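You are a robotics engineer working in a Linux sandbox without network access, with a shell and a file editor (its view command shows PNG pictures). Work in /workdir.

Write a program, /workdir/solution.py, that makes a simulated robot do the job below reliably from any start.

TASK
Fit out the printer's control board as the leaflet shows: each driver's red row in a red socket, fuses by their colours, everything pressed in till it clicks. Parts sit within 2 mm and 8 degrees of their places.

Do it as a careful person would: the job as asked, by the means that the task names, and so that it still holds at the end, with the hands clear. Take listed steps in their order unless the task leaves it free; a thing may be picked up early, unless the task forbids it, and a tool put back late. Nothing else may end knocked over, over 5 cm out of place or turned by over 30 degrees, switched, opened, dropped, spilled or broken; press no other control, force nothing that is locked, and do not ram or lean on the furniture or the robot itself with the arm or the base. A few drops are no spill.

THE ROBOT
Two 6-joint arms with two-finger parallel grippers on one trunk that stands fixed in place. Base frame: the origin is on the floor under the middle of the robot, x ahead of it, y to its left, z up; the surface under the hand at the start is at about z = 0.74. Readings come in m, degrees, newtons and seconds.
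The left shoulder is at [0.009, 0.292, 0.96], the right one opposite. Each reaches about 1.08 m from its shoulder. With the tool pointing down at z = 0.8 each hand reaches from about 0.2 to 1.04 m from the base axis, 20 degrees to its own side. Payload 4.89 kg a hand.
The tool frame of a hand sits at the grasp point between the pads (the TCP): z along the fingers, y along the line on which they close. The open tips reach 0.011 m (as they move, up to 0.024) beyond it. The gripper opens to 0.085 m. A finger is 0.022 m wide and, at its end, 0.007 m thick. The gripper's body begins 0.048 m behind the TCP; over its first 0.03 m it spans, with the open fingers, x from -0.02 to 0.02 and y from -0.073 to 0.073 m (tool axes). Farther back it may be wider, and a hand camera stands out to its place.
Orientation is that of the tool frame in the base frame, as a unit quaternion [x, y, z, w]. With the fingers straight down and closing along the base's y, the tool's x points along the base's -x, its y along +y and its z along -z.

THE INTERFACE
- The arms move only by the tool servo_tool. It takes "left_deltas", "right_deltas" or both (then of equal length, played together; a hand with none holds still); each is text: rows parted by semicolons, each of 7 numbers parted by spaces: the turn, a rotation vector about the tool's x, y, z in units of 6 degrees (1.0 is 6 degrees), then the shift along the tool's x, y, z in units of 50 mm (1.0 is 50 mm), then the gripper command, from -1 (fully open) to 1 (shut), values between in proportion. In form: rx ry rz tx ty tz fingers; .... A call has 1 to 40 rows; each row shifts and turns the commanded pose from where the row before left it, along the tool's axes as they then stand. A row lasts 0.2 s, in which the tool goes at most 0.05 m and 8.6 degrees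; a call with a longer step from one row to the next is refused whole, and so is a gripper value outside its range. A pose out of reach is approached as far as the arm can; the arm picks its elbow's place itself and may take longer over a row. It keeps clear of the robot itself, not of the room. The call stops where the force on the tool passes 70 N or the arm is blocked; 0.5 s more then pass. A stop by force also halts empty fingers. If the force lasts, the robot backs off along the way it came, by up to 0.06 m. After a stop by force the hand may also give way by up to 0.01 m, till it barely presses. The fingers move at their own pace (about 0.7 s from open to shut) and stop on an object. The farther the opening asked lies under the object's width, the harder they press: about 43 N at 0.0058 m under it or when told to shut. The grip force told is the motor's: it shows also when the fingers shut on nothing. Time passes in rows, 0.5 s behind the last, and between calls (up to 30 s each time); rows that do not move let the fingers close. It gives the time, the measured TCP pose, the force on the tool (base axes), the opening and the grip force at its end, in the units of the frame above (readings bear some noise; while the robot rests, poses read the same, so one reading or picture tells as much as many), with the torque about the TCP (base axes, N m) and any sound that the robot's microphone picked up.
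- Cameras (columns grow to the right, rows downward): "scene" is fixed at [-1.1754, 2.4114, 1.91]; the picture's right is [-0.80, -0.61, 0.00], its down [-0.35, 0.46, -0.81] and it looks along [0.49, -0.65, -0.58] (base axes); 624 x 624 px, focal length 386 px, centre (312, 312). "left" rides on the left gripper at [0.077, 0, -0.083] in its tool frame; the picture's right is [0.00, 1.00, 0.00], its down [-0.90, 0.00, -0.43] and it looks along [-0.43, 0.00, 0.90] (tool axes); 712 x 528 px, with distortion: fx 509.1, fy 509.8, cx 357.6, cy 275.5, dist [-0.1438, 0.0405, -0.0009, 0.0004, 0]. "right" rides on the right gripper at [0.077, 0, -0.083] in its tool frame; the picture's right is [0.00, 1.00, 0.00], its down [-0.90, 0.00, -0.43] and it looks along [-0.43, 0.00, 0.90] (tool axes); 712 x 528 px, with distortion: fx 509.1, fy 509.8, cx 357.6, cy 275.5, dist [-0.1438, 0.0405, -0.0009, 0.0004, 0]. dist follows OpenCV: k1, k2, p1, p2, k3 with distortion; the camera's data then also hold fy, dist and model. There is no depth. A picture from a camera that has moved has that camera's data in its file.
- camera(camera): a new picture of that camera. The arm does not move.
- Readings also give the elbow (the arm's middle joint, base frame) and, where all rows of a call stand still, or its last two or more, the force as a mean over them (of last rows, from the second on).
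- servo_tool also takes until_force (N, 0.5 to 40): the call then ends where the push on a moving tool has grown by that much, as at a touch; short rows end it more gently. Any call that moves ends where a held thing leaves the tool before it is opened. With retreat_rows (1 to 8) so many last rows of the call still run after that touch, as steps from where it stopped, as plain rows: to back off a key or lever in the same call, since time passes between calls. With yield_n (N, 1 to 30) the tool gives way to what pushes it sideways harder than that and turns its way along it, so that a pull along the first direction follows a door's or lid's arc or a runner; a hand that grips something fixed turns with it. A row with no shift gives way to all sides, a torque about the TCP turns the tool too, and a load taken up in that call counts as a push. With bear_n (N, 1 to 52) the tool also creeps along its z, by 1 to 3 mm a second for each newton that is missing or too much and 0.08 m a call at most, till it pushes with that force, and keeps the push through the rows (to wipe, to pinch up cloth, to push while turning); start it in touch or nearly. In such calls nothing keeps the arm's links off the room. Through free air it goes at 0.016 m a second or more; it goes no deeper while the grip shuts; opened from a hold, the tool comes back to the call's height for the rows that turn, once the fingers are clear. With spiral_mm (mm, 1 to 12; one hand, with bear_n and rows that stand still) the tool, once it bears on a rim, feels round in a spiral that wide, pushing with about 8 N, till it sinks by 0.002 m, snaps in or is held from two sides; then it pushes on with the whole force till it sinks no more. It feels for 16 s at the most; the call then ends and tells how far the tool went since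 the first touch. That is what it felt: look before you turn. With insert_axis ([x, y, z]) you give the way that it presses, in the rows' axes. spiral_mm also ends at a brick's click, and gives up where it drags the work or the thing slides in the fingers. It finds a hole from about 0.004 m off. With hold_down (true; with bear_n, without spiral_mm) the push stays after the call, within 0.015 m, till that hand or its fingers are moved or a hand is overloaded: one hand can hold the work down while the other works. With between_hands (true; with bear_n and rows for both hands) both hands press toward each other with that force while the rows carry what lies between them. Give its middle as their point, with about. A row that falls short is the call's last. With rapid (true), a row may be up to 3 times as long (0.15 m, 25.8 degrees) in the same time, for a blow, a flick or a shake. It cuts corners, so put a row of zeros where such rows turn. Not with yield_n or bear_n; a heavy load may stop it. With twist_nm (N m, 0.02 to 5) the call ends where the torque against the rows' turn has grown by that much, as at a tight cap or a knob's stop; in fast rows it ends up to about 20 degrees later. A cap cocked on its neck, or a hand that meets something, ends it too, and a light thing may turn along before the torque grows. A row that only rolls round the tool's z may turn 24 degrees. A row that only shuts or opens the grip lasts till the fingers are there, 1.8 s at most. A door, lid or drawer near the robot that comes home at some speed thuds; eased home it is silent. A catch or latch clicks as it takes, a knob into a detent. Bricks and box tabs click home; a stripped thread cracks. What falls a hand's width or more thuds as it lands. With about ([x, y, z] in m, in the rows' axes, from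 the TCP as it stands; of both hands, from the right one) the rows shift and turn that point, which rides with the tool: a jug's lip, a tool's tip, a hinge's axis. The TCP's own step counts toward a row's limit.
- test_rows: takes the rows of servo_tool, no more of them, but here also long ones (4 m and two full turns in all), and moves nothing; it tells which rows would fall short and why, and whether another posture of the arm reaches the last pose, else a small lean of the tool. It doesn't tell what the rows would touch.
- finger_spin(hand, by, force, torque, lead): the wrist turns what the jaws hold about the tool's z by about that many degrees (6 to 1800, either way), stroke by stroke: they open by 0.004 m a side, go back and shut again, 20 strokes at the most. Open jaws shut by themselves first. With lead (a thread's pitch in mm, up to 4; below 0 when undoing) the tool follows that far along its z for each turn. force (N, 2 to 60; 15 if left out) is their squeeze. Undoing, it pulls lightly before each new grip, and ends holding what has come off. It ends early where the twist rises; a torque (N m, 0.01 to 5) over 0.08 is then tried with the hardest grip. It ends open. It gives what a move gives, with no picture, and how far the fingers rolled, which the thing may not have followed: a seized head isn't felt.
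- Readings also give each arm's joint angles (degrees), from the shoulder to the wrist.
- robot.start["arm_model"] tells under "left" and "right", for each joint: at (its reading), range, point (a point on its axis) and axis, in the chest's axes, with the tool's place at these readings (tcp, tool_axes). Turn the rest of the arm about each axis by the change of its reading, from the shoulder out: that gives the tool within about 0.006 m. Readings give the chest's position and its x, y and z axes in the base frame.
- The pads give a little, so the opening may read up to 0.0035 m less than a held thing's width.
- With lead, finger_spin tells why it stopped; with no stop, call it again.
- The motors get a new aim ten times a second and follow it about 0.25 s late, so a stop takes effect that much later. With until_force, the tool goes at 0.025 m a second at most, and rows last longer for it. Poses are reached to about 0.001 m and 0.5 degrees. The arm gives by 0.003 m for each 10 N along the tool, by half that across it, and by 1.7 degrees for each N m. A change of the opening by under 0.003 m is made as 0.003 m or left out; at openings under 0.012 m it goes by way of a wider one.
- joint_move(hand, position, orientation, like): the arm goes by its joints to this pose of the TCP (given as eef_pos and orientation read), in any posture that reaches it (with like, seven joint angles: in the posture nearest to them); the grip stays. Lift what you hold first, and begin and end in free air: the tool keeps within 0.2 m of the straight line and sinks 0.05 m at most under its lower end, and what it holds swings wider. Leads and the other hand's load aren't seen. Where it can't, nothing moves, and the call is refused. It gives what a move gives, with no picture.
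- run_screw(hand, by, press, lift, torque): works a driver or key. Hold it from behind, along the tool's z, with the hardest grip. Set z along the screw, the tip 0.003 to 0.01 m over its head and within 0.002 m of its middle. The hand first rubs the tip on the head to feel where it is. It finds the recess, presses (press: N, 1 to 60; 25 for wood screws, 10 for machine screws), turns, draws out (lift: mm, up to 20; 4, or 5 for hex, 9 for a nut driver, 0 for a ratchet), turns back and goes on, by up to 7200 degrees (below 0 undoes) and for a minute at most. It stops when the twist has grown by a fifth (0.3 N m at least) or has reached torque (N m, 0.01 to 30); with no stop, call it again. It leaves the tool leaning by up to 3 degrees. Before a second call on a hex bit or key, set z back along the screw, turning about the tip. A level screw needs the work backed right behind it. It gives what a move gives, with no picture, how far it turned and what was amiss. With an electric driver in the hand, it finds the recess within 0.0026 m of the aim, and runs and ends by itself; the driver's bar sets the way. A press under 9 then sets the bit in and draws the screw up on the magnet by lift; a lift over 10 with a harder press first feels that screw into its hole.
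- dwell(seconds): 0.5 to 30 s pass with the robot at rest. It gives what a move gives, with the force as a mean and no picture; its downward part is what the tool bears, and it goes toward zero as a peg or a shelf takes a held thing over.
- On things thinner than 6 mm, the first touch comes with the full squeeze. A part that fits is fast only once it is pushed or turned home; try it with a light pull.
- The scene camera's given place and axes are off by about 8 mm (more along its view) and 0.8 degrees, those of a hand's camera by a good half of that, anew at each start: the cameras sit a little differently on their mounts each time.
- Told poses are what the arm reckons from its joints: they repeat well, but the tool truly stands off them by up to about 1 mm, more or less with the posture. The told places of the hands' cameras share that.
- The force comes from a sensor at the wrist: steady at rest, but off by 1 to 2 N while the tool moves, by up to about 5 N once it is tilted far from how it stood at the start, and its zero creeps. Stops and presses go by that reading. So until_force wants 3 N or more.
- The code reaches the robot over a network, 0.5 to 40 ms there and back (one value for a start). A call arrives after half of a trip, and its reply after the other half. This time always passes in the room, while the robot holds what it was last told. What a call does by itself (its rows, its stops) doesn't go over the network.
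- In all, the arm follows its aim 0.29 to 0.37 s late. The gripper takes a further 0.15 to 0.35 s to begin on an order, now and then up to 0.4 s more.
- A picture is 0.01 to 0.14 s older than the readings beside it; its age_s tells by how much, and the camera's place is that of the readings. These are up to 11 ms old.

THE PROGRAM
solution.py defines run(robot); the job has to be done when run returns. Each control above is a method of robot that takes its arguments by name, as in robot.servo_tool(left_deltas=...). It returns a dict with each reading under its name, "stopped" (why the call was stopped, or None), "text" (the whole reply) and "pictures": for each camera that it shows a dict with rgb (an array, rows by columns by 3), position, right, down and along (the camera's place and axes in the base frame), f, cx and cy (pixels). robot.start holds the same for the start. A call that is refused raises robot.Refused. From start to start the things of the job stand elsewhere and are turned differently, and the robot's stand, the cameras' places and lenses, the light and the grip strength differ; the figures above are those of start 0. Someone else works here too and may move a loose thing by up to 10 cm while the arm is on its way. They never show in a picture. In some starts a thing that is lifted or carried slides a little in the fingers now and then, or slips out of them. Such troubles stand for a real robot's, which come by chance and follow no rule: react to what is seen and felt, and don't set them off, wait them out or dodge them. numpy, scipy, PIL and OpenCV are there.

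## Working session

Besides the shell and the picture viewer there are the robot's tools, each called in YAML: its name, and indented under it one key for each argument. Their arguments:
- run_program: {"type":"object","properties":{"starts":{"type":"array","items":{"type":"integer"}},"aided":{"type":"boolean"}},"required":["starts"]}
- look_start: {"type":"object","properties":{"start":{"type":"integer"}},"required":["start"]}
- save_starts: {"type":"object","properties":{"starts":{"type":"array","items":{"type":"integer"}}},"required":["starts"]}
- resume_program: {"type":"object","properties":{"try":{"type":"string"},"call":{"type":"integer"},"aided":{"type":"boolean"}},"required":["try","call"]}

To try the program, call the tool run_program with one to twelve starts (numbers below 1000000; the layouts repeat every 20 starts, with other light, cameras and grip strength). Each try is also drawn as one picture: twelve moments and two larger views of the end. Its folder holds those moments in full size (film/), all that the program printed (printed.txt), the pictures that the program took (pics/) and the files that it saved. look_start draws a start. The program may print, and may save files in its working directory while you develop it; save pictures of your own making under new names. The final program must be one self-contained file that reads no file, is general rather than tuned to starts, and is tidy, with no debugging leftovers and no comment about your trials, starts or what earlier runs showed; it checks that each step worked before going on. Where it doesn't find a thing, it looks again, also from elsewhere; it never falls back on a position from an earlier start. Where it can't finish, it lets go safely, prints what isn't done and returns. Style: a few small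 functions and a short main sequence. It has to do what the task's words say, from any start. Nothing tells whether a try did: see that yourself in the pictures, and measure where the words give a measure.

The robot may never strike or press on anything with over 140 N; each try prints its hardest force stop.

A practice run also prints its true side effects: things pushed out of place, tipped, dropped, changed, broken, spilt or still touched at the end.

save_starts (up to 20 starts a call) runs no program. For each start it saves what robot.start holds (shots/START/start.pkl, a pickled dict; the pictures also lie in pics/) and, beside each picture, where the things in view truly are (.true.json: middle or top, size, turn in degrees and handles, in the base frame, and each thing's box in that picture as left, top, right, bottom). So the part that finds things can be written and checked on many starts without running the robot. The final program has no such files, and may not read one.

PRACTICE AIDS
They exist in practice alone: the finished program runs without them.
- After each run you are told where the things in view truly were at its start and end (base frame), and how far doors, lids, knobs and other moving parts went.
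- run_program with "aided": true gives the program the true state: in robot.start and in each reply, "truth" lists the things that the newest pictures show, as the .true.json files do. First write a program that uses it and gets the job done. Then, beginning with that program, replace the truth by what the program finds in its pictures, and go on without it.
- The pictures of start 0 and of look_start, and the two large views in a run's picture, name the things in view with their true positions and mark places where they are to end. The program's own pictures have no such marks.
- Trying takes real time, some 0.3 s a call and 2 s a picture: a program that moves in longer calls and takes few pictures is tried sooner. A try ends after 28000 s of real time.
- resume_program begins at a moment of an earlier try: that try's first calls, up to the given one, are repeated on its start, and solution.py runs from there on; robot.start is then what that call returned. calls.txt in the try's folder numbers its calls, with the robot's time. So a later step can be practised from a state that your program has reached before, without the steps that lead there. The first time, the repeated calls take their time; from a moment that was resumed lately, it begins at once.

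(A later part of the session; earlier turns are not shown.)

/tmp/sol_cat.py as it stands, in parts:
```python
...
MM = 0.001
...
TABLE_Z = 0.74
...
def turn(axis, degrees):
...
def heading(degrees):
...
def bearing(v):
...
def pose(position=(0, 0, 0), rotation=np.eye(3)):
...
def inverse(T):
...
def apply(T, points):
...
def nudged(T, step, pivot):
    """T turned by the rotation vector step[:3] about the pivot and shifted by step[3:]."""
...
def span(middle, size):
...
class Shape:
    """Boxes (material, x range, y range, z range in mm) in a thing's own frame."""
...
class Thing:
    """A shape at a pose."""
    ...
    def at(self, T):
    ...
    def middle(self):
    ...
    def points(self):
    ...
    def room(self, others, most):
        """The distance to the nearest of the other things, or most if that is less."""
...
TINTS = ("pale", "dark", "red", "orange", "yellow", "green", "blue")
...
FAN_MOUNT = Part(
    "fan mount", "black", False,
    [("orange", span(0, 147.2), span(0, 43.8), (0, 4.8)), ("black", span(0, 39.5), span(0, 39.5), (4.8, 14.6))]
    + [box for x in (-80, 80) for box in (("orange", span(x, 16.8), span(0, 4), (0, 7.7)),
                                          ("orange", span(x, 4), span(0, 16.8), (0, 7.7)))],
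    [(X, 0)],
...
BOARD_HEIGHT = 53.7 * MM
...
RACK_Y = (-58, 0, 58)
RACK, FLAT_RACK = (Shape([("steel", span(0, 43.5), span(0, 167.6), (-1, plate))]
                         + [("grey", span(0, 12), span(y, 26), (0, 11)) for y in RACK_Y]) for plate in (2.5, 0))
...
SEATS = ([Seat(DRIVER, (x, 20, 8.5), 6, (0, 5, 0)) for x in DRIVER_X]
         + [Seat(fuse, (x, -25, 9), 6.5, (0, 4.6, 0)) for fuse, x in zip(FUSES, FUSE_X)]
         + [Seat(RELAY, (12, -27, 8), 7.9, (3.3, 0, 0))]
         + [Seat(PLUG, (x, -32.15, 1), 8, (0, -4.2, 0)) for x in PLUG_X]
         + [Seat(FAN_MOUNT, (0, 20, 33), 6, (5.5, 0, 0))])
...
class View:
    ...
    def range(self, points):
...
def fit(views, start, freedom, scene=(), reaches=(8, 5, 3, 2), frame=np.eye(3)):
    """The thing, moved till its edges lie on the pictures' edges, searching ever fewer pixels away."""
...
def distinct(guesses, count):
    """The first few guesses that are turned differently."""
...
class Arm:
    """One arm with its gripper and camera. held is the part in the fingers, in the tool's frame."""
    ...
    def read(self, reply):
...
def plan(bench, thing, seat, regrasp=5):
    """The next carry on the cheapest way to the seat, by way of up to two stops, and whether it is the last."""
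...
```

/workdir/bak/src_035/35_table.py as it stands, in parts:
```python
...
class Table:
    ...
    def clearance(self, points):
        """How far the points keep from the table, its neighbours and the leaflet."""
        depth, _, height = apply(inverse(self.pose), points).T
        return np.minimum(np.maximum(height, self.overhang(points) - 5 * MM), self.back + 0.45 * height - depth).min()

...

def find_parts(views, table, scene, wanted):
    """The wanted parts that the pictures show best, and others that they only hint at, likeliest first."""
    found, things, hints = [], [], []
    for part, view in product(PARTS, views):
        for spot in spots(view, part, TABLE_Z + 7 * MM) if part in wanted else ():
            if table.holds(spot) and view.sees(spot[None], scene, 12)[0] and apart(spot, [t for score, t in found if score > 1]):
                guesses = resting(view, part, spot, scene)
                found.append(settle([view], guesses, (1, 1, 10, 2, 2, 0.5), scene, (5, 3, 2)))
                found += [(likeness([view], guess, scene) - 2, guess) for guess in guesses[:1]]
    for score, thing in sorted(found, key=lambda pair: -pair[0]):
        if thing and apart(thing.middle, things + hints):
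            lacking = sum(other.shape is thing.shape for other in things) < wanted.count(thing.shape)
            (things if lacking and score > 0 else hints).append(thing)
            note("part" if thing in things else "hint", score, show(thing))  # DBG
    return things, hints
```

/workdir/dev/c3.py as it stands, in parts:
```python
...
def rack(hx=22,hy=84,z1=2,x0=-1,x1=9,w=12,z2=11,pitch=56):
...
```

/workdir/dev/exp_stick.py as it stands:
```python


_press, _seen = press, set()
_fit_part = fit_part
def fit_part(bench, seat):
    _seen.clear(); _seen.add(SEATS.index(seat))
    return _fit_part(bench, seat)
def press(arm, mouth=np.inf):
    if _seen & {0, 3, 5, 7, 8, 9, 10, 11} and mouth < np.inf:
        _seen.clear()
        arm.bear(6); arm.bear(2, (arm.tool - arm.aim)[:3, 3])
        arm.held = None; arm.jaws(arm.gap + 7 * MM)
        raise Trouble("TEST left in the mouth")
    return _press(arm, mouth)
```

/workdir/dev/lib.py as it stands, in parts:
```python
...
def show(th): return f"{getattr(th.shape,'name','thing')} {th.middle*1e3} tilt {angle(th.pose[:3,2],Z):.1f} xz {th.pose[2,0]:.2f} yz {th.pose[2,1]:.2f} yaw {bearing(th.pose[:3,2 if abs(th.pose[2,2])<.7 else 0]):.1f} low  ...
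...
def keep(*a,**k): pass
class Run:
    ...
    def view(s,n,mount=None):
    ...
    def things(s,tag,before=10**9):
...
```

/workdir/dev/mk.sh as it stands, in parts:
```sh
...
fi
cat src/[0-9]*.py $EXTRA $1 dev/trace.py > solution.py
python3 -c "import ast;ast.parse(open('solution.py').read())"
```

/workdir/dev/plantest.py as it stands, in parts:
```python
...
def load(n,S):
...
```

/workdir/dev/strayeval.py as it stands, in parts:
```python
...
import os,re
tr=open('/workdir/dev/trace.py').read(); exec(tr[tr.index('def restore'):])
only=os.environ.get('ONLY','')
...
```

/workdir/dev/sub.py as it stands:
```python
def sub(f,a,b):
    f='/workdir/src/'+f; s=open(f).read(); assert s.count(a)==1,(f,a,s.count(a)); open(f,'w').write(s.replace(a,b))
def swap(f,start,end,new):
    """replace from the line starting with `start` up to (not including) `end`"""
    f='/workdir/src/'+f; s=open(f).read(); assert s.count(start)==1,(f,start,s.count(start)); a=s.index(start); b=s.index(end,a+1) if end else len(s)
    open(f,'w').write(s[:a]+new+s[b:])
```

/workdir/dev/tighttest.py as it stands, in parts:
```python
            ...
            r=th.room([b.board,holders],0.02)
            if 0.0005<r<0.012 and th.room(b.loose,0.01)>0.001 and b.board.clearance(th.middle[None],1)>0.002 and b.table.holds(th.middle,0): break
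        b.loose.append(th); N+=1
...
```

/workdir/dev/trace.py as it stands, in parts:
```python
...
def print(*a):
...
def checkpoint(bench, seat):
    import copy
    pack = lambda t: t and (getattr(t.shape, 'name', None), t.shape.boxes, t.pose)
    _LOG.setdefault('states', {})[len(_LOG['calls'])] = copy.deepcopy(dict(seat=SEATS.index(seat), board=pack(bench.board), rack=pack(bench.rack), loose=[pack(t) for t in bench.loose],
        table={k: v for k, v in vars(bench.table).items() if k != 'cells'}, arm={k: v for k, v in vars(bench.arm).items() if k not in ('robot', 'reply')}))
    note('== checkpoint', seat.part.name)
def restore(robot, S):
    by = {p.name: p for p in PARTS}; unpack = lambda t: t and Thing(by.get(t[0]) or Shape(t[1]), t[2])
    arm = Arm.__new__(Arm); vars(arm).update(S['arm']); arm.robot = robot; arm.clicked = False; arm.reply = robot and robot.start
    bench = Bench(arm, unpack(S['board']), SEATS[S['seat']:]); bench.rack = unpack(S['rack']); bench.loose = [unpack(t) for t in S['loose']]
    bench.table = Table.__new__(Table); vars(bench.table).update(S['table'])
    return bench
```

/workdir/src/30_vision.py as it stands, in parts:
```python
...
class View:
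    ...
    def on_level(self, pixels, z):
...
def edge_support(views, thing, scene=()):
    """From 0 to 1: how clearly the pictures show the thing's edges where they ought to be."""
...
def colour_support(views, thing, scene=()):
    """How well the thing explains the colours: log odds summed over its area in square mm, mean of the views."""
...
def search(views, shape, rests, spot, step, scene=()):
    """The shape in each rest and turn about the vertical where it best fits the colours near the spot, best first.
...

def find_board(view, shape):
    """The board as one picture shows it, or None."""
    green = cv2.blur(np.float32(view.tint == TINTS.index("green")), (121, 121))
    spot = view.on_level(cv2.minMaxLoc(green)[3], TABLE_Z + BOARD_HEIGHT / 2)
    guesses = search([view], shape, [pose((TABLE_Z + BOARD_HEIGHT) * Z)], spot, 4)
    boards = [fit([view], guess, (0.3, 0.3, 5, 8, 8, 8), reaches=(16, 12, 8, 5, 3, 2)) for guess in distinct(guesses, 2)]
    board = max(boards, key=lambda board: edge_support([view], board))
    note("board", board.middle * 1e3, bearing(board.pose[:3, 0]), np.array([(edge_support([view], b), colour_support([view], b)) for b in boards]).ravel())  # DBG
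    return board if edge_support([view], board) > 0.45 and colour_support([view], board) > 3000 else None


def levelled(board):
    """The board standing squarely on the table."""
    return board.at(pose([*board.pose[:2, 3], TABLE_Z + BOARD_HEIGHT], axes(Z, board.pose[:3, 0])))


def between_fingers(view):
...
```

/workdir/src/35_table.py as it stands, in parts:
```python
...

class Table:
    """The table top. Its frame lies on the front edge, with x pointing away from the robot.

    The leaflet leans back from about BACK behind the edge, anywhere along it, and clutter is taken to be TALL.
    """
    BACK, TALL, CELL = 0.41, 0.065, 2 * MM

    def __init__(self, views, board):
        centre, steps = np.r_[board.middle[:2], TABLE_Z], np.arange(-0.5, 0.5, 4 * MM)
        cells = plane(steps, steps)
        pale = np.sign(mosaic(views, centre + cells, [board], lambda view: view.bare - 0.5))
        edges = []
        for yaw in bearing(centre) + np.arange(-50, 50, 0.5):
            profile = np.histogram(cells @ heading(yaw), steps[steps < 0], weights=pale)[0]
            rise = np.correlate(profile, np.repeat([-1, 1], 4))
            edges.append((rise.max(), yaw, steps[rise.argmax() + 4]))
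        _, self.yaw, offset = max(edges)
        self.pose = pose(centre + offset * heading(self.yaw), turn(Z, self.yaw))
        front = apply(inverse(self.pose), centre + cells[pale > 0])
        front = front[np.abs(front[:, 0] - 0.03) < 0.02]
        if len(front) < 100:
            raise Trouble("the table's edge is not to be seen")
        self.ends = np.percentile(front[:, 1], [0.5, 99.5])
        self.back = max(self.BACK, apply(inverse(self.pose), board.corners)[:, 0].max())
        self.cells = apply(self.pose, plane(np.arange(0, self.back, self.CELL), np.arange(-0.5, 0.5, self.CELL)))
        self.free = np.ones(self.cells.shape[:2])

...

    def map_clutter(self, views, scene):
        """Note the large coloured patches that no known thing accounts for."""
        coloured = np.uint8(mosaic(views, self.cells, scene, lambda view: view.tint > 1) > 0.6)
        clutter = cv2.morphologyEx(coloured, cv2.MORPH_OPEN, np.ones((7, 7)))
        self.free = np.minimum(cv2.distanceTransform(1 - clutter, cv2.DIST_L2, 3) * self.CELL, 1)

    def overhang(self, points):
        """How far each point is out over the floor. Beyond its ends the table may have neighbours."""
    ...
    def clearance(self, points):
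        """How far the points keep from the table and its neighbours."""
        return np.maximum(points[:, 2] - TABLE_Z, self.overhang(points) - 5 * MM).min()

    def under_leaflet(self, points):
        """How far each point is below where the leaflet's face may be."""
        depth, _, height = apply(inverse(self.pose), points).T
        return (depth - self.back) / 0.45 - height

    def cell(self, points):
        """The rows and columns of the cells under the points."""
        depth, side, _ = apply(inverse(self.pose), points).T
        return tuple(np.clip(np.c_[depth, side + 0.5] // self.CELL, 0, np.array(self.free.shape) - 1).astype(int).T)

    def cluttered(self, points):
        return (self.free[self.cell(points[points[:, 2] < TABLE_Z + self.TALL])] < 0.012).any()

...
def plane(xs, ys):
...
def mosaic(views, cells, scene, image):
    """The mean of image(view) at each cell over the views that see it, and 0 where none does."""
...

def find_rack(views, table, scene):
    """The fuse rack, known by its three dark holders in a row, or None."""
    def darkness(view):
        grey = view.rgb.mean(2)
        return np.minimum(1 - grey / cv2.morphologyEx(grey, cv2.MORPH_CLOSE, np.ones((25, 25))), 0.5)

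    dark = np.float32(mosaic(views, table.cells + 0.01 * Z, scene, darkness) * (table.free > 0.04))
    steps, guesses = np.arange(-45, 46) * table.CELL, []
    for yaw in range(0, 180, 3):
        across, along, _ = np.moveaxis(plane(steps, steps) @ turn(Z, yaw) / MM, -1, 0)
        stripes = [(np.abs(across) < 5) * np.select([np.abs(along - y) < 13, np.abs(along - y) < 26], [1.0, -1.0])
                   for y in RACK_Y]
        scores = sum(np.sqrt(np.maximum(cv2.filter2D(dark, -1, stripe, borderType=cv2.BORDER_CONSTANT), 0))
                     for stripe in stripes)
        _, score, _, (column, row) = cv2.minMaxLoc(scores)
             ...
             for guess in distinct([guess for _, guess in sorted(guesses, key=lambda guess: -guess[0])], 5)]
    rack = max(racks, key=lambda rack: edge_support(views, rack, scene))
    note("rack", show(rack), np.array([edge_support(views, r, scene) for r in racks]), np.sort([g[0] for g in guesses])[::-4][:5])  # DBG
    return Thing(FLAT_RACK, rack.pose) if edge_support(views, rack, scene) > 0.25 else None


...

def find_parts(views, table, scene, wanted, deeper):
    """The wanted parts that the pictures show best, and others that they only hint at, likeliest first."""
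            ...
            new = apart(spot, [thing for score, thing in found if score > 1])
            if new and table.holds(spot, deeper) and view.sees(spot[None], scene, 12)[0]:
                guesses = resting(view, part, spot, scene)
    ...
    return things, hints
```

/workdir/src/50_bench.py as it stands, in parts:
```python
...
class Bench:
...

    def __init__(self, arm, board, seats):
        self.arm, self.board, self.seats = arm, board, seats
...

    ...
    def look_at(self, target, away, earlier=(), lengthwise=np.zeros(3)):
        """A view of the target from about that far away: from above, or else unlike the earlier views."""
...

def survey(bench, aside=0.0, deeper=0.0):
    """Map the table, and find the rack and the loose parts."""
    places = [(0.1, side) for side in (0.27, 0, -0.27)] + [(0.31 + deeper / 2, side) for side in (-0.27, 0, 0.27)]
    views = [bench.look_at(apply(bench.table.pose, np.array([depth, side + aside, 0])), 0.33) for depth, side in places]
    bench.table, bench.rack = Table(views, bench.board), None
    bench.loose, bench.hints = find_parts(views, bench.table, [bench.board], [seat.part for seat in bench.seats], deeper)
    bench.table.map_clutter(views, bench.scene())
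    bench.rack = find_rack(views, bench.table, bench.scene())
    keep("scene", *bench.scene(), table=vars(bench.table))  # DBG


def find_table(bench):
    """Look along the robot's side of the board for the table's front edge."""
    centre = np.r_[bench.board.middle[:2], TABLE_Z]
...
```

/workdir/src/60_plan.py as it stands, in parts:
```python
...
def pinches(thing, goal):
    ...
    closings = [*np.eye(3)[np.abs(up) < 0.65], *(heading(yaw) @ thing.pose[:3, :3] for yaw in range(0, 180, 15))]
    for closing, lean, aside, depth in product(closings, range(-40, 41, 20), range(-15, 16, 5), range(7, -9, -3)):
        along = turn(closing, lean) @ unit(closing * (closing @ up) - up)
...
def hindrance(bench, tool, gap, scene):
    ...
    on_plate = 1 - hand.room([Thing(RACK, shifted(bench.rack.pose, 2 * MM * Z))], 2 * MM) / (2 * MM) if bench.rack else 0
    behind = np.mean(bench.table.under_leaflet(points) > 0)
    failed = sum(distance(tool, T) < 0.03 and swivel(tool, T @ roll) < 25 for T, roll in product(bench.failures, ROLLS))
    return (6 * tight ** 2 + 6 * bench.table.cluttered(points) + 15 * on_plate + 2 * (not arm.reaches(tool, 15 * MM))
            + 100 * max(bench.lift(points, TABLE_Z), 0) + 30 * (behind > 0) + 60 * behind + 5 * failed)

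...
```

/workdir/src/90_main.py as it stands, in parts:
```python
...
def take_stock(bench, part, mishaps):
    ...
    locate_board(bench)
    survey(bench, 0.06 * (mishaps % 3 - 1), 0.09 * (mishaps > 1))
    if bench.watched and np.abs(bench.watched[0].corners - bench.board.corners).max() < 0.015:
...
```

View /workdir/v/a.png

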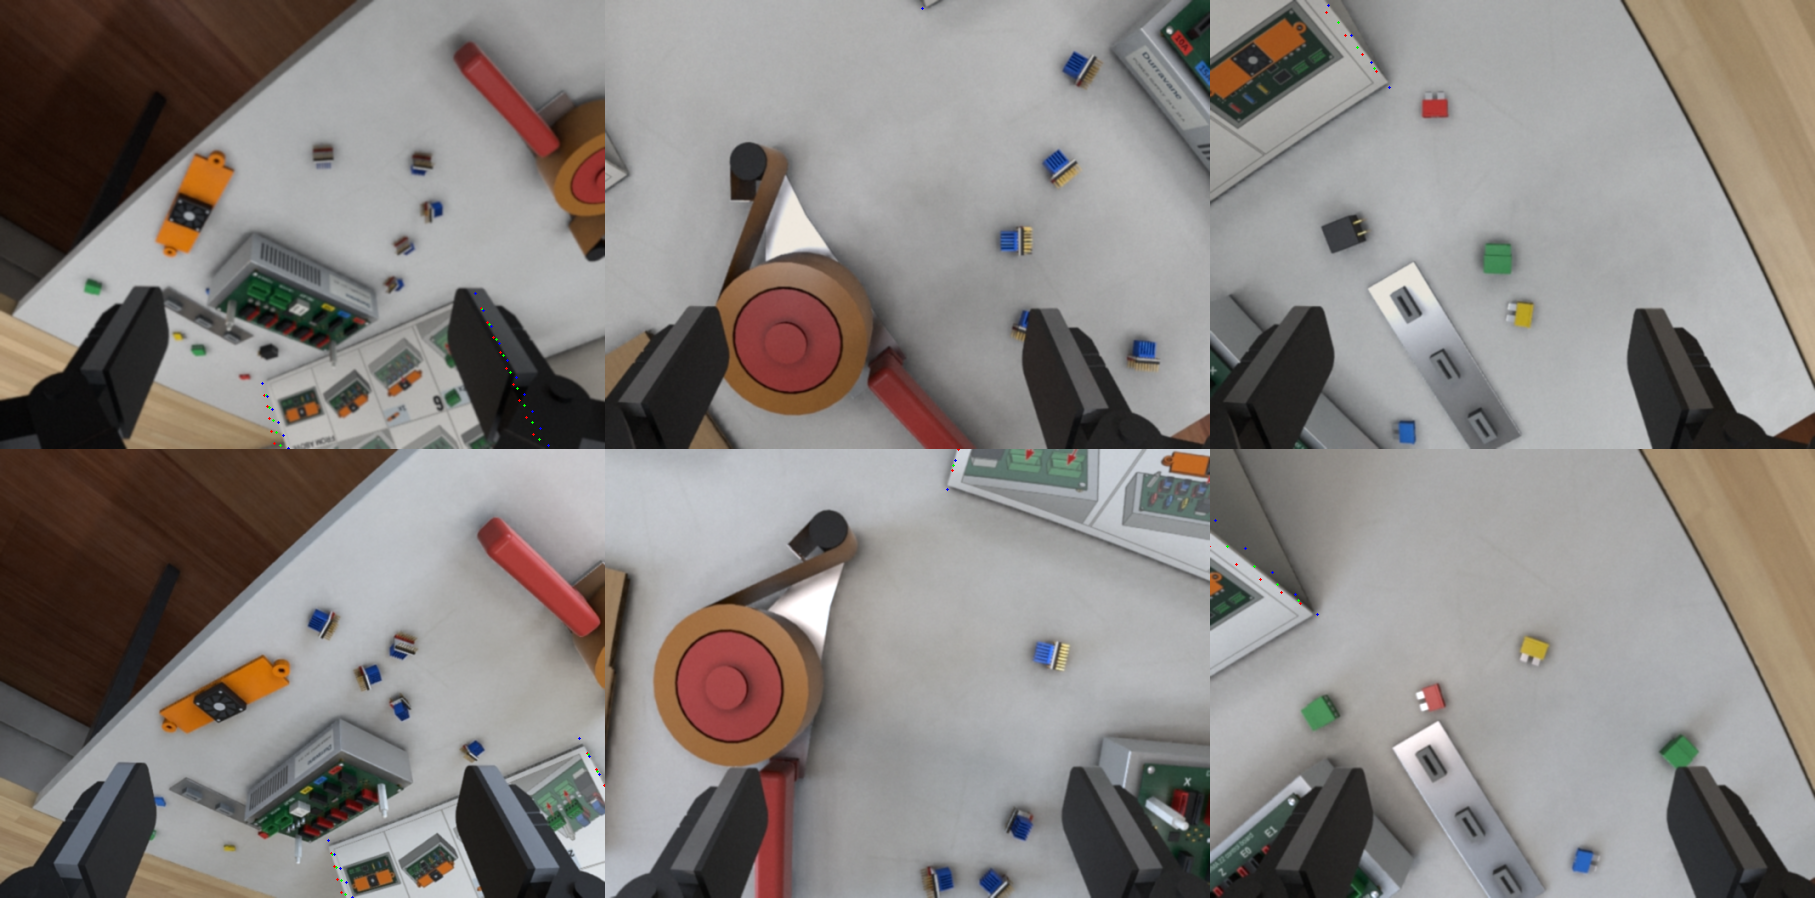

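```bash
cd /workdir; cat > /tmp/e.py <<'E'
exec(open('dev/sub.py').read())
swap('35_table.py','class Table:','    def __init__','''class Table:
    """The table top with the leaflet. Its frame lies on the front edge, with x pointing away from the robot."""
    DEPTH, CELL, CLUTTER_HEIGHT = 0.52, 2 * MM, 0.065

''')
swap('35_table.py','        self.back = max(self.BACK','    def map_clutter','''        self.cells = apply(self.pose, plane(np.arange(0, self.DEPTH, self.CELL), np.arange(-0.5, 0.5, self.CELL)))
        self.free = np.ones(self.cells.shape[:2])
        self.leaflet = self.find_leaflet(views, board)

    def stencil(self, image, stripes, yaws):
        """For each yaw, (score, pose) where all of the stripes(across, along in mm) match the cells' image, best first."""
        steps, guesses = np.arange(-110, 111) * self.CELL, []
        for yaw in yaws:
            across, along, _ = np.moveaxis(plane(steps, steps) @ turn(Z, yaw) / MM, -1, 0)
            matches = [cv2.filter2D(image, -1, stripe, borderType=cv2.BORDER_CONSTANT) for stripe in stripes(across, along)]
            _, score, _, (column, row) = cv2.minMaxLoc(np.sqrt(np.maximum(matches, 0)).sum(0))
            guesses.append((score, pose(self.cells[row, column], turn(Z, self.yaw + yaw))))
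        return sorted(guesses, key=lambda guess: -guess[0])

    def find_leaflet(self, views, board):
        """The leaflet's leaning face, known by the dark line at its foot. Unseen, it may be anywhere along the back."""
        def line(across, along):
            return [(np.abs(along) < 210) * np.select([np.abs(across) < 2, np.abs(across + 8) < 4], [1, -0.5])]

        dark = mosaic(views, self.cells, [board], lambda view: np.minimum(10 * darkness(view, 9), 1))
        dark[:int(0.3 / self.CELL)] = 0
        (score, foot), width = self.stencil(dark, line, np.arange(-25, 25, 0.5))[0], 420
        note("leaflet", score, foot[:2, 3] * 1e3, bearing(foot[:3, 0]))  # DBG
        if score < 12:
            foot, width = self.pose @ pose(max(0.41, apply(inverse(self.pose), board.corners)[:, 0].max()) * X), 4000
        return Thing(Shape([("white", (0, 2), span(0, width), (0, 297))]), foot @ pose(rotation=turn(Y, 25)))

    def holds(self, point):
        depth, side, _ = apply(inverse(self.pose), point)
        return 0 < depth < self.DEPTH and abs(side) < 0.5

''')
swap('35_table.py','    def under_leaflet','    def cell(','''    def under_leaflet(self, points):
        """How far each point would have to rise to be clear of the leaflet."""
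        behind, side, _ = apply(inverse(self.leaflet.pose), points).T
        return np.minimum(2.4 * (behind + 5 * MM), 4 * (self.leaflet.shape.size[1] / 2 + 5 * MM - np.abs(side)))

''')
s=open('src/35_table.py').read().replace('self.TALL','self.CLUTTER_HEIGHT'); open('src/35_table.py','w').write(s)
swap('35_table.py','def find_rack','    rack = max(racks','''def darkness(view, size):
    """From 0 to 1: how much darker than their surroundings the picture's features of under that many pixels are."""
    grey = view.rgb.mean(2) + 1e-3
    return 1 - grey / cv2.morphologyEx(grey, cv2.MORPH_CLOSE, np.ones((size, size)))


def find_rack(views, table, scene):
    """The fuse rack, known by its three dark holders in a row, or None."""
    def holders(across, along):
        return [(np.abs(across) < 5) * np.select([np.abs(along - y) < 13, np.abs(along - y) < 26], [1.0, -1.0]) for y in RACK_Y]

    dark = mosaic(views, table.cells + 0.01 * Z, scene, lambda view: np.minimum(darkness(view, 25), 0.5)) * (table.free > 0.04)
    guesses = distinct([Thing(RACK, T) for _, T in table.stencil(dark, holders, range(0, 180, 3))], 5)
    racks = [fit(views, guess, (0.01, 0.01, 2, 2, 2, 0.01), scene, (4, 3, 2)) for guess in guesses]
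''')
sub('35_table.py',', np.sort([g[0] for g in guesses])[::-4][:5])  # DBG',')  # DBG')
sub('35_table.py','def find_parts(views, table, scene, wanted, deeper):','def find_parts(views, table, scene, wanted):')
sub('35_table.py','table.holds(spot, deeper)','table.holds(spot)')
swap('50_bench.py','def survey(','def find_table','''def survey(bench, aside=0.0, deeper=0.0):
    """Map the table, and find the rack and the loose parts."""
    places = [(0.1, side) for side in (0.27, 0, -0.27)] + [(0.31 + deeper, side) for side in (-0.27, 0, 0.27)]
    views = [bench.look_at(apply(bench.table.pose, np.array([depth, side + aside, 0])), 0.33) for depth, side in places]
    table = bench.table = Table(views, bench.board)
    scene = [bench.board, table.leaflet]
    bench.loose, bench.hints = find_parts(views, table, scene, [seat.part for seat in bench.seats])
    table.map_clutter(views, scene + bench.loose)
    bench.rack = find_rack(views, table, scene + bench.loose)
    keep("scene", *bench.scene(), table={k: v for k, v in vars(table).items() if k not in ('leaflet', 'cells')})  # DBG


''')
sub('60_plan.py','''    behind = np.mean(bench.table.under_leaflet(points) > 0)
''','')
sub('60_plan.py',' + 30 * (behind > 0) + 60 * behind','')
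sub('35_table.py','''        """How far the points keep from the table and its neighbours."""
        return np.maximum(points[:, 2] - TABLE_Z, self.overhang(points) - 5 * MM).min()
''','''        """How far the points keep from the table, its neighbours and the leaflet."""
        return min(np.maximum(points[:, 2] - TABLE_Z, self.overhang(points) - 5 * MM).min(), -self.under_leaflet(points).max())
''')
sub('90_main.py','0.09 * (mishaps > 1))','0.06 * (mishaps > 1))')
s=open('dev/trace.py').read()
s=s.replace("table={k: v for k, v in vars(bench.table).items() if k != 'cells'}","table={k: pack(v) if k == 'leaflet' else v for k, v in vars(bench.table).items() if k != 'cells'}")
s=s.replace("vars(bench.table).update(S['table'])\n","""vars(bench.table).update(S['table'])
    bench.table.leaflet = unpack(S['table']['leaflet']) if 'leaflet' in S['table'] else Thing(Shape([("white", (0, 2), span(0, 4000), (0, 297))]), bench.table.pose @ pose(0.41 * X, turn(Y, 25)))
""")
open('dev/trace.py','w').write(s)
E
python3 /tmp/e.py; sed -i 's/b.table.holds(th.middle,0)/b.table.holds(th.middle)/' dev/tighttest.py
cat > dev/leaftest.py <<'E'
exec(open('/workdir/dev/lib.py').read())
import os
done={}; N=[]
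def note(*a): N.append(a)
for d in sorted(glob.glob('runs/0[23]*'))[::-1]:
    if not os.path.exists(d+'/trace.pkl'): continue
    s=int(d.split('start')[1].split('_')[0])
    R=Run(os.path.basename(d)); sc=[n for n in R.log['notes'] if n[1]=='scene']
    if s in done or not sc or sc[0][0]>90 or s%2!=int(sys.argv[1]): continue
    tr={x['name']:x for c in R.calls[:sc[0][0]] for x in c[2].get('truth',[])}
    if 'control board leaflet' not in tr: continue
    done[s]=1; n=sc[0][0]; x=tr['control board leaflet']; things=R.things('scene',n)
    try: views=[R.view(m) for m in [m for m in R.ns if m<=n][-6:]]
    except Exception as e: continue
    t=time.time(); T=Table(views,things[0]); t=time.time()-t; back=heading(x['yaw']+90); foot=np.r_[x['centre'][:2],TABLE_Z]-0.0965*back
    sco=N[-1][1]; scene=[things[0],T.leaflet]+[q for q in things if isinstance(q.shape,Part)]
    T.map_clutter(views,scene); rack=find_rack(views,T,scene)
    print(s,f'score {sco:.1f} err',((T.leaflet.pose[:3,3]-foot)@turn(Z,x['yaw']+90)*1e3)[:2].round(),round(bearing(T.leaflet.pose[:3,0])-x['yaw']-90,1),f'{t:.1f}s rack',rack and round(np.linalg.norm(rack.middle[:2]-tr['fuse rack']['centre'][:2])*1e3),N[-1][2][:2],flush=True)
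E
(python3 dev/leaftest.py 0 > /tmp/a0 2>&1 & python3 dev/leaftest.py 1 > /tmp/a1 2>&1; wait); cat /tmp/a0 /tmp/a1 | sort -n | cut -c1-120
```

```text
0 score 18.3 err [-0. 11.] -0.5 3.0s rack 1 [0.53 0.09]
1 score 18.4 err [-1. -1.] -0.4 3.1s rack 1 [0.53 0.13]
2 score 18.3 err [1. 0.] 0.3 4.1s rack 2 [0.43 0.1 ]
3 score 18.6 err [0. 0.] -0.1 3.5s rack 2 [0.49 0.12]
4 score 15.0 err [  0. -12.] 0.5 2.9s rack 2 [0.27 0.1 ]
5 score 18.2 err [ 2. -1.] 0.8 3.6s rack 2 [0.47 0.09]
6 score 18.5 err [  0. -13.] -0.4 3.8s rack 1 [0.46 0.1 ]
7 score 18.4 err [-0. 18.] 0.6 2.9s rack 1 [0.37 0.11]
8 score 19.0 err [-0. -1.] -0.2 3.8s rack 2 [0.42 0.1 ]
9 score 19.6 err [ 2. -4.] 0.5 3.8s rack 2 [0.51 0.1 ]
10 score 18.6 err [-0. -6.] -0.5 3.7s rack 1 [0.53 0.15]
11 score 18.5 err [ 0. -3.] 0.1 3.4s rack 1 [0.62 0.09]
12 score 18.1 err [-0. 11.] -0.5 3.7s rack 1 [0.59 0.1 ]
13 score 19.1 err [-1.  3.] -0.3 3.6s rack 2 [0.59 0.05]
14 score 18.6 err [-0. -1.] 0.2 4.2s rack 2 [0.43 0.11]
15 score 19.6 err [ 1. -3.] 0.2 3.7s rack 1 [0.65 0.1 ]
16 score 11.3 err [-1. 22.] -0.4 5.2s rack 153 [0.27 0.11]
17 score 16.9 err [-1.  3.] -0.7 3.1s rack 3 [0.28 0.11]
18 score 18.3 err [-1. -3.] -0.1 3.8s rack 1 [0.51 0.13]
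19 score 19.5 err [-0.  4.] -0.4 3.3s rack 1 [0.5 0.1]
21 score 19.3 err [1. 0.] 0.6 3.6s rack 0 [0.54 0.1 ]
23 score 17.7 err [0. 7.] -0.0 3.4s rack 1 [0.54 0.13]
24 score 18.9 err [-1.  6.] 0.5 3.5s rack 3 [0.12 0.43]
25 score 18.3 err [1. 0.] 0.3 4.3s rack 2 [0.43 0.1 ]
26 score 11.9 err [-28. -40.] 8.2 4.7s rack None [0.21 0.21]
28 score 18.8 err [-1. -9.] -0.2 4.3s rack 1 [0.57 0.11]
30 score 19.7 err [1. 9.] -0.6 3.5s rack 1 [0.59 0.09]
31 score 17.8 err [  1. -21.] 0.1 4.4s rack 1 [0.52 0.13]
32 score 18.6 err [ 1. -5.] -0.1 3.7s rack 0 [0.56 0.14]
33 score 19.1 err [-1. -0.] 0.2 4.0s rack 2 [0.47 0.18]
34 score 19.6 err [-0. -9.] 0.2 4.2s rack 0 [0.56 0.12]
35 score 19.5 err [1. 8.] 0.2 3.4s rack 1 [0.47 0.11]
36 score 18.1 err [-0.  1.] 0.5 3.4s rack 1 [0.52 0.14]
37 score 18.8 err [  0. -22.] -0.1 3.7s rack 1 [0.45 0.12]
38 score 18.2 err [0. 0.] 0.4 3.2s rack 1 [0.51 0.11]
39 score 19.5 err [ -0. -11.] -0.3 3.4s rack 1 [0.52 0.16]
```

```bash
cd /workdir; for s in 4 17; do grep -m1 "\] rack" $(ls -d runs/0[23]*_start$s | tail -1)/notes.txt | cut -c1-160; done; cat > /tmp/e.py <<'E'
exec(open('dev/sub.py').read())
sub('35_table.py','''            return [(np.abs(along) < 210) * np.select([np.abs(across) < 2, np.abs(across + 8) < 4], [1, -0.5])]
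''','''            return [np.select([np.abs(along) < 210, np.abs(along) < 225], [1, -3])
                    * np.select([np.abs(across) < 2, (np.abs(across + 8) < 4) & (np.abs(along) < 210)], [1, -0.5])]
''')
sub('35_table.py','np.arange(-110, 111)','np.arange(-115, 116)')
E
python3 /tmp/e.py; sed -i "s/or sc\[0\]\[0\]>90/or sc[0][0]>90 or d[5:8] in ('032','033','036','030')/" dev/leaftest.py; (python3 dev/leaftest.py 0 > /tmp/a0 2>&1 & python3 dev/leaftest.py 1 > /tmp/a1 2>&1; wait); cat /tmp/a0 /tmp/a1 | sort -n | cut -d' ' -f1,3- | sed 's/ [0-9.]*s rack.*//' | paste - - - | cut -c1-150
```

```text
[49] rack thing [ 756.86 -347.49  745.  ] tilt 0.0 xz 0.00 yz 0.00 yaw 99.2 low -1.0 [0.24 0.1  0.11 0.08 0.1 ] [10.49  9.73  9.47  9.22  8.99]
[48] rack thing [ 804.21 -318.33  745.  ] tilt 0.0 xz -0.00 yz -0.00 yaw 90.6 low -1.0 [0.25 0.1  0.12 0.13 0.13] [9.72 8.92 8.66 8.43 8.37]
0 17.6 err [0. 3.] -0.5	1 18.0 err [-1.  1.] -0.4	2 18.0 err [1. 0.] 0.3
3 18.3 err [0. 0.] -0.1	4 14.7 err [ 0. -8.] 0.5	5 17.5 err [ 2. -1.] 0.8
6 18.5 err [  0. -13.] -0.4	7 17.4 err [-1.  2.] 0.6	8 18.7 err [-0. -1.] -0.2
9 19.2 err [ 2. -4.] 0.5	10 17.9 err [-1.  2.] -0.5	11 18.0 err [ 0. -3.] 0.1
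12 17.4 err [-0.  3.] -0.5	13 18.8 err [-1.  1.] -0.3	14 18.2 err [-0. -1.] 0.2
15 19.2 err [ 1. -1.] 0.2	16 18.6 err [ 0. -2.] 0.6	17 16.4 err [-1.  3.] -0.7
18 17.8 err [-1. -1.] -0.1	19 19.0 err [-1.  0.] -0.4	21 18.7 err [1. 0.] 0.6
23 17.2 err [1. 5.] -0.5	24 18.2 err [-2.  4.] 0.5	25 18.0 err [1. 0.] 0.3
26 18.4 err [-2. -1.] -0.4	28 18.3 err [-1. -7.] -0.2	30 19.0 err [1. 7.] -0.6
31 16.9 err [-0.  3.] 0.1	32 18.3 err [ 1. -3.] -0.1	33 18.4 err [-1. -0.] 0.2
34 18.8 err [ 0. -5.] 0.2	35 18.8 err [1. 8.] 0.2	36 17.6 err [-0. -1.] 0.5
37 18.1 err [-1.  4.] -0.1	38 17.9 err [0. 0.] 0.4	39 18.8 err [-1.  3.] -0.3
```

```bash
cd /workdir; cat > /tmp/e.py <<'E'
exec(open('dev/sub.py').read())
sub('35_table.py','np.arange(-25, 25, 0.5))[0], 420','np.arange(-25, 25, 0.5))[0], 430')
sub('35_table.py','scene) > 0.25 else None','scene) > 0.19 else None')
E
python3 /tmp/e.py; cat > dev/mkscenes.py <<'E'
# one bench state per layout, with the located leaflet and a fresh clutter map
exec(open('/workdir/dev/lib.py').read())
import os
out={}
for d in sorted(glob.glob('runs/0[23]*'))[::-1]:
    if not os.path.exists(d+'/trace.pkl') or d[5:8] in ('030','032','033','036'): continue
    s=int(d.split('start')[1].split('_')[0])%20
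    if s in out: continue
    R=Run(os.path.basename(d)); sc=[n for n in R.log['notes'] if n[1]=='scene']
    if not sc or sc[0][0]>90: continue
    n=sc[0][0]; things=R.things('scene',n); parts=[q for q in things if isinstance(q.shape,Part)]
    if len(parts)<12: continue
    views=[R.view(m) for m in [m for m in R.ns if m<=n][-6:]]
    T=Table(views,things[0]); scene=[things[0],T.leaflet]+parts; T.map_clutter(views,scene); rack=find_rack(views,T,scene)
    pack = lambda t: t and (getattr(t.shape, 'name', None), t.shape.boxes, t.pose)
    side=[k for c in R.calls[20:30] for k in c[1] if 'deltas' in k][0].split('_')[0]
    class Fake: start=dict(R.log['start'],pictures={side:dict(position=[0,0,0],along=[0,0,1],right=[1,0,0])})
    arm=Arm(Fake,side); arm.lens=views[0].told*0+inverse(views[0].tool)@views[0].told
    out[s]=dict(seat=0,board=pack(things[0]),rack=pack(rack),loose=[pack(t) for t in parts],table={k: pack(v) if k == 'leaflet' else v for k, v in vars(T).items() if k != 'cells'},arm={k:v for k,v in vars(arm).items() if k not in('robot','reply')})
    print(s,end=' ',flush=True)
pickle.dump(out,open('dev/scenes2.pkl','wb'))
E
python3 dev/mkscenes.py
cat > dev/movetest.py <<'E'
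# parts moved as the other worker does: is there a plan?
exec(open('/workdir/dev/lib.py').read())
tr=open('/workdir/dev/trace.py').read(); exec(tr[tr.index('def restore'):])
ALL=pickle.load(open('dev/scenes2.pkl','rb')); rng=np.random.default_rng(int(sys.argv[1])); bad=N=easy=0
for n in map(int,sys.argv[2:]):
    for trial in range(40):
        b=restore(None,ALL[n]); k=rng.integers(12); seat=SEATS[k]; later=[s.part for s in SEATS[k:]]
        keepers=[]
        for t in sorted(b.loose,key=lambda t:-apply(inverse(b.table.pose),t.middle)[0]):
            if sum(q.shape is t.shape for q in keepers)<later.count(t.shape): keepers.append(t)
        old=[t for t in keepers if t.shape is seat.part][-1]; b.loose=[t for t in keepers if t is not old]
        for _ in range(200):
            th=old.at(nudged(old.pose,np.r_[0,0,rng.uniform(-0.5,0.5),rng.uniform(0.06,0.1)*heading(rng.uniform(0,360))],old.middle))
            loc=apply(inverse(b.table.pose),th.corners)
            if th.room(b.scene(),0.02)>0.01 and loc[:,0].min()>0.02 and loc[:,1].min()>b.table.ends[0]+0.02 and b.table.under_leaflet(th.corners).max()<-0.02 and not b.table.cluttered(th.corners) and b.board.clearance(th.middle[None],1)>0: break
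        reach=np.hypot(*(th.middle-b.arm.base)[:2]); N+=1
        if reach<0.93 and th.room(b.scene(),0.03)>0.02 and seat.part is not FAN_MOUNT: easy+=1; continue
        b.loose.append(th)
        try: c,last=plan(b,th,seat); c.cost>33 and print(n,seat.part.name,f'reach {reach:.2f} cost {c.cost:.0f}',flush=True)
        except Trouble as e: bad+=1; print('FAIL',n,show(th)[:50],f'gap {th.room(b.scene(th),0.1)*1e3:.0f} leaflet {-b.table.under_leaflet(th.corners).max()/2.4*1e3:.0f} reach {reach:.2f}',e,flush=True)
print('bad',bad,'of',N,'skipped',easy)
E
```

```text
16 15 13 12 3 6 19 18 17 10 8 4 14 5 1 2 9 7 11 0 
```

```bash
cd /workdir; (timeout 1500 python3 dev/movetest.py 1 0 1 2 3 4 5 6 7 8 9 > /tmp/a0 2>&1 & timeout 1500 python3 dev/movetest.py 2 10 11 12 13 14 15 16 17 18 19 > /tmp/a1 2>&1; wait); cat /tmp/a0 /tmp/a1 | cut -c1-150
```

```text
0 driver reach 1.01 cost 35
1 driver reach 1.06 cost 40
FAIL 1 driver [1033.96   57.72  747.25] tilt 101.6 xz -0. gap 95 leaflet 99 reach 1.08 there is no way to take hold of it
1 driver reach 1.04 cost 35
1 driver reach 1.05 cost 35
3 plug reach 0.94 cost 34
4 driver reach 0.97 cost 34
4 driver reach 0.97 cost 34
6 driver reach 0.95 cost 34
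6 driver reach 0.92 cost 34
7 driver reach 1.00 cost 34
7 driver reach 1.02 cost 36
7 driver reach 0.99 cost 34
8 driver reach 0.95 cost 34
8 driver reach 0.99 cost 34
9 driver reach 0.98 cost 34
bad 1 of 400 skipped 260
10 driver reach 0.95 cost 34
10 yellow fuse reach 0.94 cost 33
10 yellow fuse reach 0.94 cost 34
11 driver reach 0.96 cost 34
11 driver reach 0.97 cost 34
FAIL 12 red fuse [ 990.17 -238.36  742.43] tilt 88.5 xz -1 gap 18 leaflet 11 reach 0.95 there is no way to take hold of it
FAIL 12 red fuse [ 988.12 -240.63  742.43] tilt 88.5 xz -1 gap 13 leaflet 12 reach 0.95 there is no way to take hold of it
13 driver reach 1.00 cost 41
FAIL 13 driver [1077.18  -60.26  747.38] tilt 102.3 xz -0. gap 100 leaflet 39 reach 1.08 there is no way to take hold of it
13 driver reach 0.92 cost 34
15 driver reach 1.05 cost 37
16 red fuse reach 0.98 cost 33
16 driver reach 0.80 cost 34
17 driver reach 1.07 cost 40
17 driver reach 1.00 cost 36
17 driver reach 0.94 cost 34
19 driver reach 0.87 cost 34
bad 3 of 400 skipped 244
```

```bash
cd /workdir; sed -i 's/range(-40, 41, 20), range(-15, 16, 5)/range(-60, 61, 20), range(-15, 16, 5)/' src/60_plan.py; cp -r src bak/src_037; dev/mk.sh -r 035_start16 570 '[5]'
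```

```text
(no output)
```

resume_program:
  try: "035_start16"
  call: 570
  aided: true

```text
start 16: the program ran to its end; ended at 1739 s after 128 calls; force stops 0; side effects: none; picture: runs/037_start16/film.png
truly, at the start (base frame, m): control unit middle [0.829, -0.26, 0.786], turned -167.0 degrees; stepper driver middle [0.687, -0.096, 0.747], turned -36.0 degrees; stepper driver middle [0.823, -0.047, 0.747], turned 62.0 degrees; stepper driver middle [0.855, -0.103, 0.747], turned 9.0 degrees; stepper driver middle [0.758, -0.024, 0.747], turned -49.0 degrees; stepper driver middle [0.911, -0.153, 0.747], turned 28.0 degrees; red fuse middle [0.979, -0.516, 0.742], turned -29.0 degrees; blue fuse middle [0.769, -0.357, 0.742], turned 60.0 degrees; yellow fuse middle [0.81, -0.492, 0.742], turned 53.0 degrees; relay middle [0.93, -0.411, 0.748], turned 170.0 degrees; terminal plug middle [0.646, -0.482, 0.746], turned -68.0 degrees; terminal plug middle [0.856, -0.5, 0.746], turned -122.0 degrees; fan mount middle [0.646, -0.256, 0.747], turned 110.0 degrees; red tape gun middle [0.816, 0.109, 0.769], turned 10.0 degrees
truly, at the end (base frame, m): control unit middle [0.829, -0.26, 0.786], turned -167.0 degrees; stepper driver middle [0.889, -0.267, 0.807], turned -167.0 degrees; stepper driver middle [0.834, -0.279, 0.807], turned -167.0 degrees; stepper driver middle [0.807, -0.286, 0.807], turned -167.0 degrees; stepper driver middle [0.861, -0.273, 0.807], turned -167.0 degrees; stepper driver middle [0.779, -0.292, 0.807], turned -167.0 degrees; red fuse middle [0.896, -0.219, 0.805], turned -167.0 degrees; blue fuse middle [0.769, -0.357, 0.742], turned 60.0 degrees; yellow fuse middle [0.81, -0.492, 0.742], turned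 53.0 degrees; relay middle [0.93, -0.411, 0.748], turned 170.0 degrees; fan mount middle [0.646, -0.256, 0.747], turned 110.0 degrees; fuse rack middle [0.802, -0.42, 0.745], turned -90.0 degrees; control board leaflet middle [1.106, -0.283, 0.873], turned -90.0 degrees; shipping carton left bottom flap middle [0.7, 0.525, 0.748], turned to 0.0 degrees (shut 90.0, open 0.0)
truly, parts that move: shipping carton left bottom flap turns from 90 (shut) to 0 (open) degrees: 0 at the start, 0 to 0 on the way, 0 at the end; shipping carton right bottom flap turns from 90 (shut) to 0 (open) degrees: -0 at the start, -0 to -0 on the way, -0 at the end; shipping carton back bottom flap turns from 90 (shut) to 0 (open) degrees: 0 at the start, 0 to 0 on the way, 0 at the end; shipping carton back wall turns from 90 (shut) to 0 (open) degrees: 178 at the start, 178 to 178 on the way, 178 at the end; shipping carton back top flap turns from 90 (shut) to 0 (open) degrees: 0 at the start, 0 to 0 on the way, 0 at the end; shipping carton right wall turns from 90 (shut) to 0 (open) degrees: 2 at the start, 2 to 2 on the way, 2 at the end; shipping carton right top flap turns from 90 (shut) to 0 (open) degrees: -0 at the start, -0 to -0 on the way, -0 at the end; shipping carton front bottom flap turns from 90 (shut) to 0 (open) degrees: 0 at the start, 0 to 0 on the way, 0 at the end
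[9] red fuse: it is not to be seen
[128] cpu 38.676
```

```bash
cd /workdir; grep -E "plan|lower|closed|load|inspect|leaflet" runs/037_start16/notes.txt | head -9 | cut -c1-150; EXTRA=dev/exp_stick.py dev/mk.sh -r 035_start13 1167 '[11]'
```

```text
[37] leaflet 17.369 [1009.79 -283.09] 0.613
[53] inspect 1.158 red fuse [1063.84 -527.26  742.52] tilt 88.1 xz -1.00 yz 0.00 yaw 159.9 low 0.0 [-0.81  0.23  0.11]
[53] plan 40.283 15.041 40.0 40.0 red fuse [667.81  17.06 743.52] tilt 88.1 xz -1.00 yz 0.00 yaw 159.5 low 1.0
[55] lower [0.62 1.23 1.72] [-2.6 -0.3  7. ] None
[57] closed 12.8 15.041 [-2.3  0.   7.4] [ 0.52  0.93 -1.58] 43.7
[58] load [-0.3  0.4  0.4]
[62] lower [-0.41 -0.19  2.11] [-1.3 -0.6  5.9] None
[71] inspect 1.172 red fuse [670.    18.1  742.51] tilt 88.0 xz -1.00 yz 0.00 yaw 143.1 low 0.0 [ 2.19  1.04 -1.01]
[71] plan 16.431 19.1 2.039 2.0 red fuse [667.81  17.06 742.5 ] tilt 88.0 xz -1.00 yz 0.00 yaw 179.6 low 0.0
```

resume_program:
  try: "035_start13"
  call: 1167
  aided: true

```text
start 13: the program ran to its end; ended at 2973 s after 110 calls; force stops 0; side effects: none; picture: runs/038_start13/film.png
truly, at the start (base frame, m): control unit middle [0.838, -0.191, 0.786], turned -96.0 degrees; stepper driver middle [0.721, -0.163, 0.747], turned 117.0 degrees; stepper driver middle [0.769, 0.025, 0.747], turned -45.0 degrees; stepper driver middle [0.839, -0.006, 0.747], turned 75.0 degrees; stepper driver middle [0.978, -0.056, 0.747], turned 73.0 degrees; stepper driver middle [0.922, -0.056, 0.747], turned 23.0 degrees; red fuse middle [0.86, -0.385, 0.742], turned 57.0 degrees; blue fuse middle [0.694, -0.224, 0.742], turned 7.0 degrees; yellow fuse middle [0.777, -0.374, 0.745], turned -135.0 degrees; relay middle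 [0.684, -0.5, 0.748], turned -93.0 degrees; terminal plug middle [0.942, -0.336, 0.746], turned 49.0 degrees; fan mount middle [0.659, -0.091, 0.747], turned -85.0 degrees; red tape gun middle [0.816, 0.159, 0.769], turned 10.0 degrees; fuse rack middle [0.739, -0.362, 0.745], turned -87.0 degrees; shipping carton right bottom flap middle [0.7, 0.365, 0.744], turned to -0.0 degrees (shut 90.0, open 0.0)
truly, at the end (base frame, m): control unit middle [0.838, -0.191, 0.786], turned -96.0 degrees; stepper driver middle [0.864, -0.137, 0.807], turned -96.0 degrees; stepper driver middle [0.861, -0.165, 0.807], turned -97.0 degrees; stepper driver middle [0.858, -0.193, 0.807], turned -97.0 degrees; stepper driver middle [0.852, -0.249, 0.807], turned -96.0 degrees; stepper driver middle [0.855, -0.221, 0.807], turned -96.0 degrees; red fuse middle [0.822, -0.114, 0.805], turned 84.0 degrees; blue fuse middle [0.819, -0.14, 0.805], turned -96.0 degrees; yellow fuse middle [0.816, -0.166, 0.805], turned -96.0 degrees; relay middle [0.81, -0.2, 0.81], turned -96.0 degrees; terminal plug middle [0.798, -0.258, 0.805], turned -96.0 degrees; terminal plug middle [0.801, -0.229, 0.805], turned -97.0 degrees; fan mount middle [0.858, -0.193, 0.833], turned -96.0 degrees; fuse rack middle [0.739, -0.362, 0.745], turned -87.0 degrees; control board leaflet middle [1.107, -0.316, 0.873], turned -87.0 degrees; shipping carton left bottom flap middle [0.7, 0.575, 0.748], turned to 0.0 degrees (shut 90.0, open 0.0)
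truly, parts that move: shipping carton right bottom flap turns from 90 (shut) to 0 (open) degrees: -0 at the start, -0 to -0 on the way, -0 at the end; shipping carton left bottom flap turns from 90 (shut) to 0 (open) degrees: 0 at the start, 0 to 0 on the way, 0 at the end; shipping carton right wall turns from 90 (shut) to 0 (open) degrees: 2 at the start, 2 to 2 on the way, 2 at the end; shipping carton back bottom flap turns from 90 (shut) to 0 (open) degrees: 0 at the start, 0 to 0 on the way, 0 at the end; shipping carton back top flap turns from 90 (shut) to 0 (open) degrees: 0 at the start, 0 to 0 on the way, 0 at the end; shipping carton back wall turns from 90 (shut) to 0 (open) degrees: 178 at the start, 178 to 178 on the way, 178 at the end; shipping carton right top flap turns from 90 (shut) to 0 (open) degrees: -0 at the start, -0 to -0 on the way, -0 at the end
[43] fan mount: TEST left in the mouth
[110] cpu 98.472
```

```bash
cd /workdir; awk -F'[][]' '$2>=43' runs/038_start13/notes.txt | grep -vE "hint|steer|press" | cut -c1-170 | head -40
```

```text
[43] fan mount: TEST left in the mouth
[47] board [1122.6  -212.68  787.22] 121.339 [   0.21 1951.89    0.19 2678.85]
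[50] board [1141.22 -236.86  797.69] -172.623 [     0.15  -9611.56      0.12 -11007.65]
[53] board [1074.91 -270.27  790.28] 139.71 [  0.17 963.88   0.2  715.47]
[56] board [1011.23 -106.38  788.18] 149.485 [   0.15 1458.37    0.17  843.44]
[62] refit [ 0.25 -0.44  0.05] 0.497
[80] leaflet 18.07 [1010.86 -318.08] 2.689
[80] rack thing [ 738.28 -362.5   745.  ] tilt 0.0 xz -0.00 yz -0.00 yaw 93.3 low -1.0 [0.6  0.05 0.08 0.05 0.09]
[89] refit [-0.29  0.04  0.06] 0.461
[89] stray [ 862.56 -194.47  805.44] 0.991 fan mount [ 858.04 -192.72  834.58] tilt 0.1 xz -0.00 yz 0.00 yaw -96.6 low 87.1
[89] == checkpoint fan mount
[89] offset [-0.24  0.05  0.82] 0.066
[93] lower [0.86 0.04 2.1 ] [ 0.9 -2.1 -0.4] stopped in row 11 (right hand): the force on the tool changed by as much as was 
[109] refit [-0.18  0.15 -0.04] 0.569
[109] confirm 0.996 [ 0.12 -0.17 -0.18]
[110] cpu 98.472
```

```bash
cd /workdir; cat > /tmp/e.py <<'E'
exec(open('dev/sub.py').read())
swap('30_vision.py','def find_board','def levelled','''def find_board(view, shape):
    """The board as one picture shows it at one of its greenest places, or None."""
    green = cv2.blur(np.float32(view.tint == TINTS.index("green")), (121, 121))
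    for _ in range(3):
        pixel = cv2.minMaxLoc(green)[3]
        guesses = search([view], shape, [pose((TABLE_Z + BOARD_HEIGHT) * Z)], view.on_level(pixel, TABLE_Z + BOARD_HEIGHT / 2), 4)
        boards = [fit([view], guess, (0.3, 0.3, 5, 8, 8, 8), reaches=(16, 12, 8, 5, 3, 2)) for guess in distinct(guesses, 2)]
        board = max(boards, key=lambda board: edge_support([view], board))
        note("board", board.middle * 1e3, bearing(board.pose[:3, 0]), np.array([(edge_support([view], b), colour_support([view], b)) for b in boards]).ravel())  # DBG
        if edge_support([view], board) > 0.45 and colour_support([view], board) > 3000:
            return board
        cv2.circle(green, pixel, 130, 0, cv2.FILLED)
    return None


''')
E
python3 /tmp/e.py; dev/mk.sh; cat dev/digest.py
```

```text
# one line per try: tries per insertion, press forces, slides, mishaps
import glob,sys,re,pickle
for d in sorted(sum([glob.glob('runs/'+p) for p in sys.argv[1:]],[])):
    L=open(d+'/notes.txt').read().splitlines(); out=[]; cur=''
    for l in L:
        m=re.match(r'\[(\d+)\] (.*)',l)
        if not m: continue
        n,t=m.groups()
        if t.startswith('closed'): cur+='g'
        elif t.startswith('plan') and float(t.split()[1])>30: cur+='P'
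        elif t.startswith('touch'): cur+='t'
        elif t.startswith('has slid'): cur+='S'
        elif t.startswith('stray'): cur+='Y'
        elif t.startswith('press '): f=t.split()[1]; cur=re.sub(r'\d+$','',cur)+f+('|' if 'snap' in t else '')
        elif t.startswith('bear') and 'snap' in t: cur+='!'
        elif re.match(r'(driver|\w+ fuse|relay|plug|fan mount): |Not done|LEANT',t): cur+=f'<{n} {t.split(": ")[-1][:26]}>'
    print(d[5:],cur.replace('|',' '))
```

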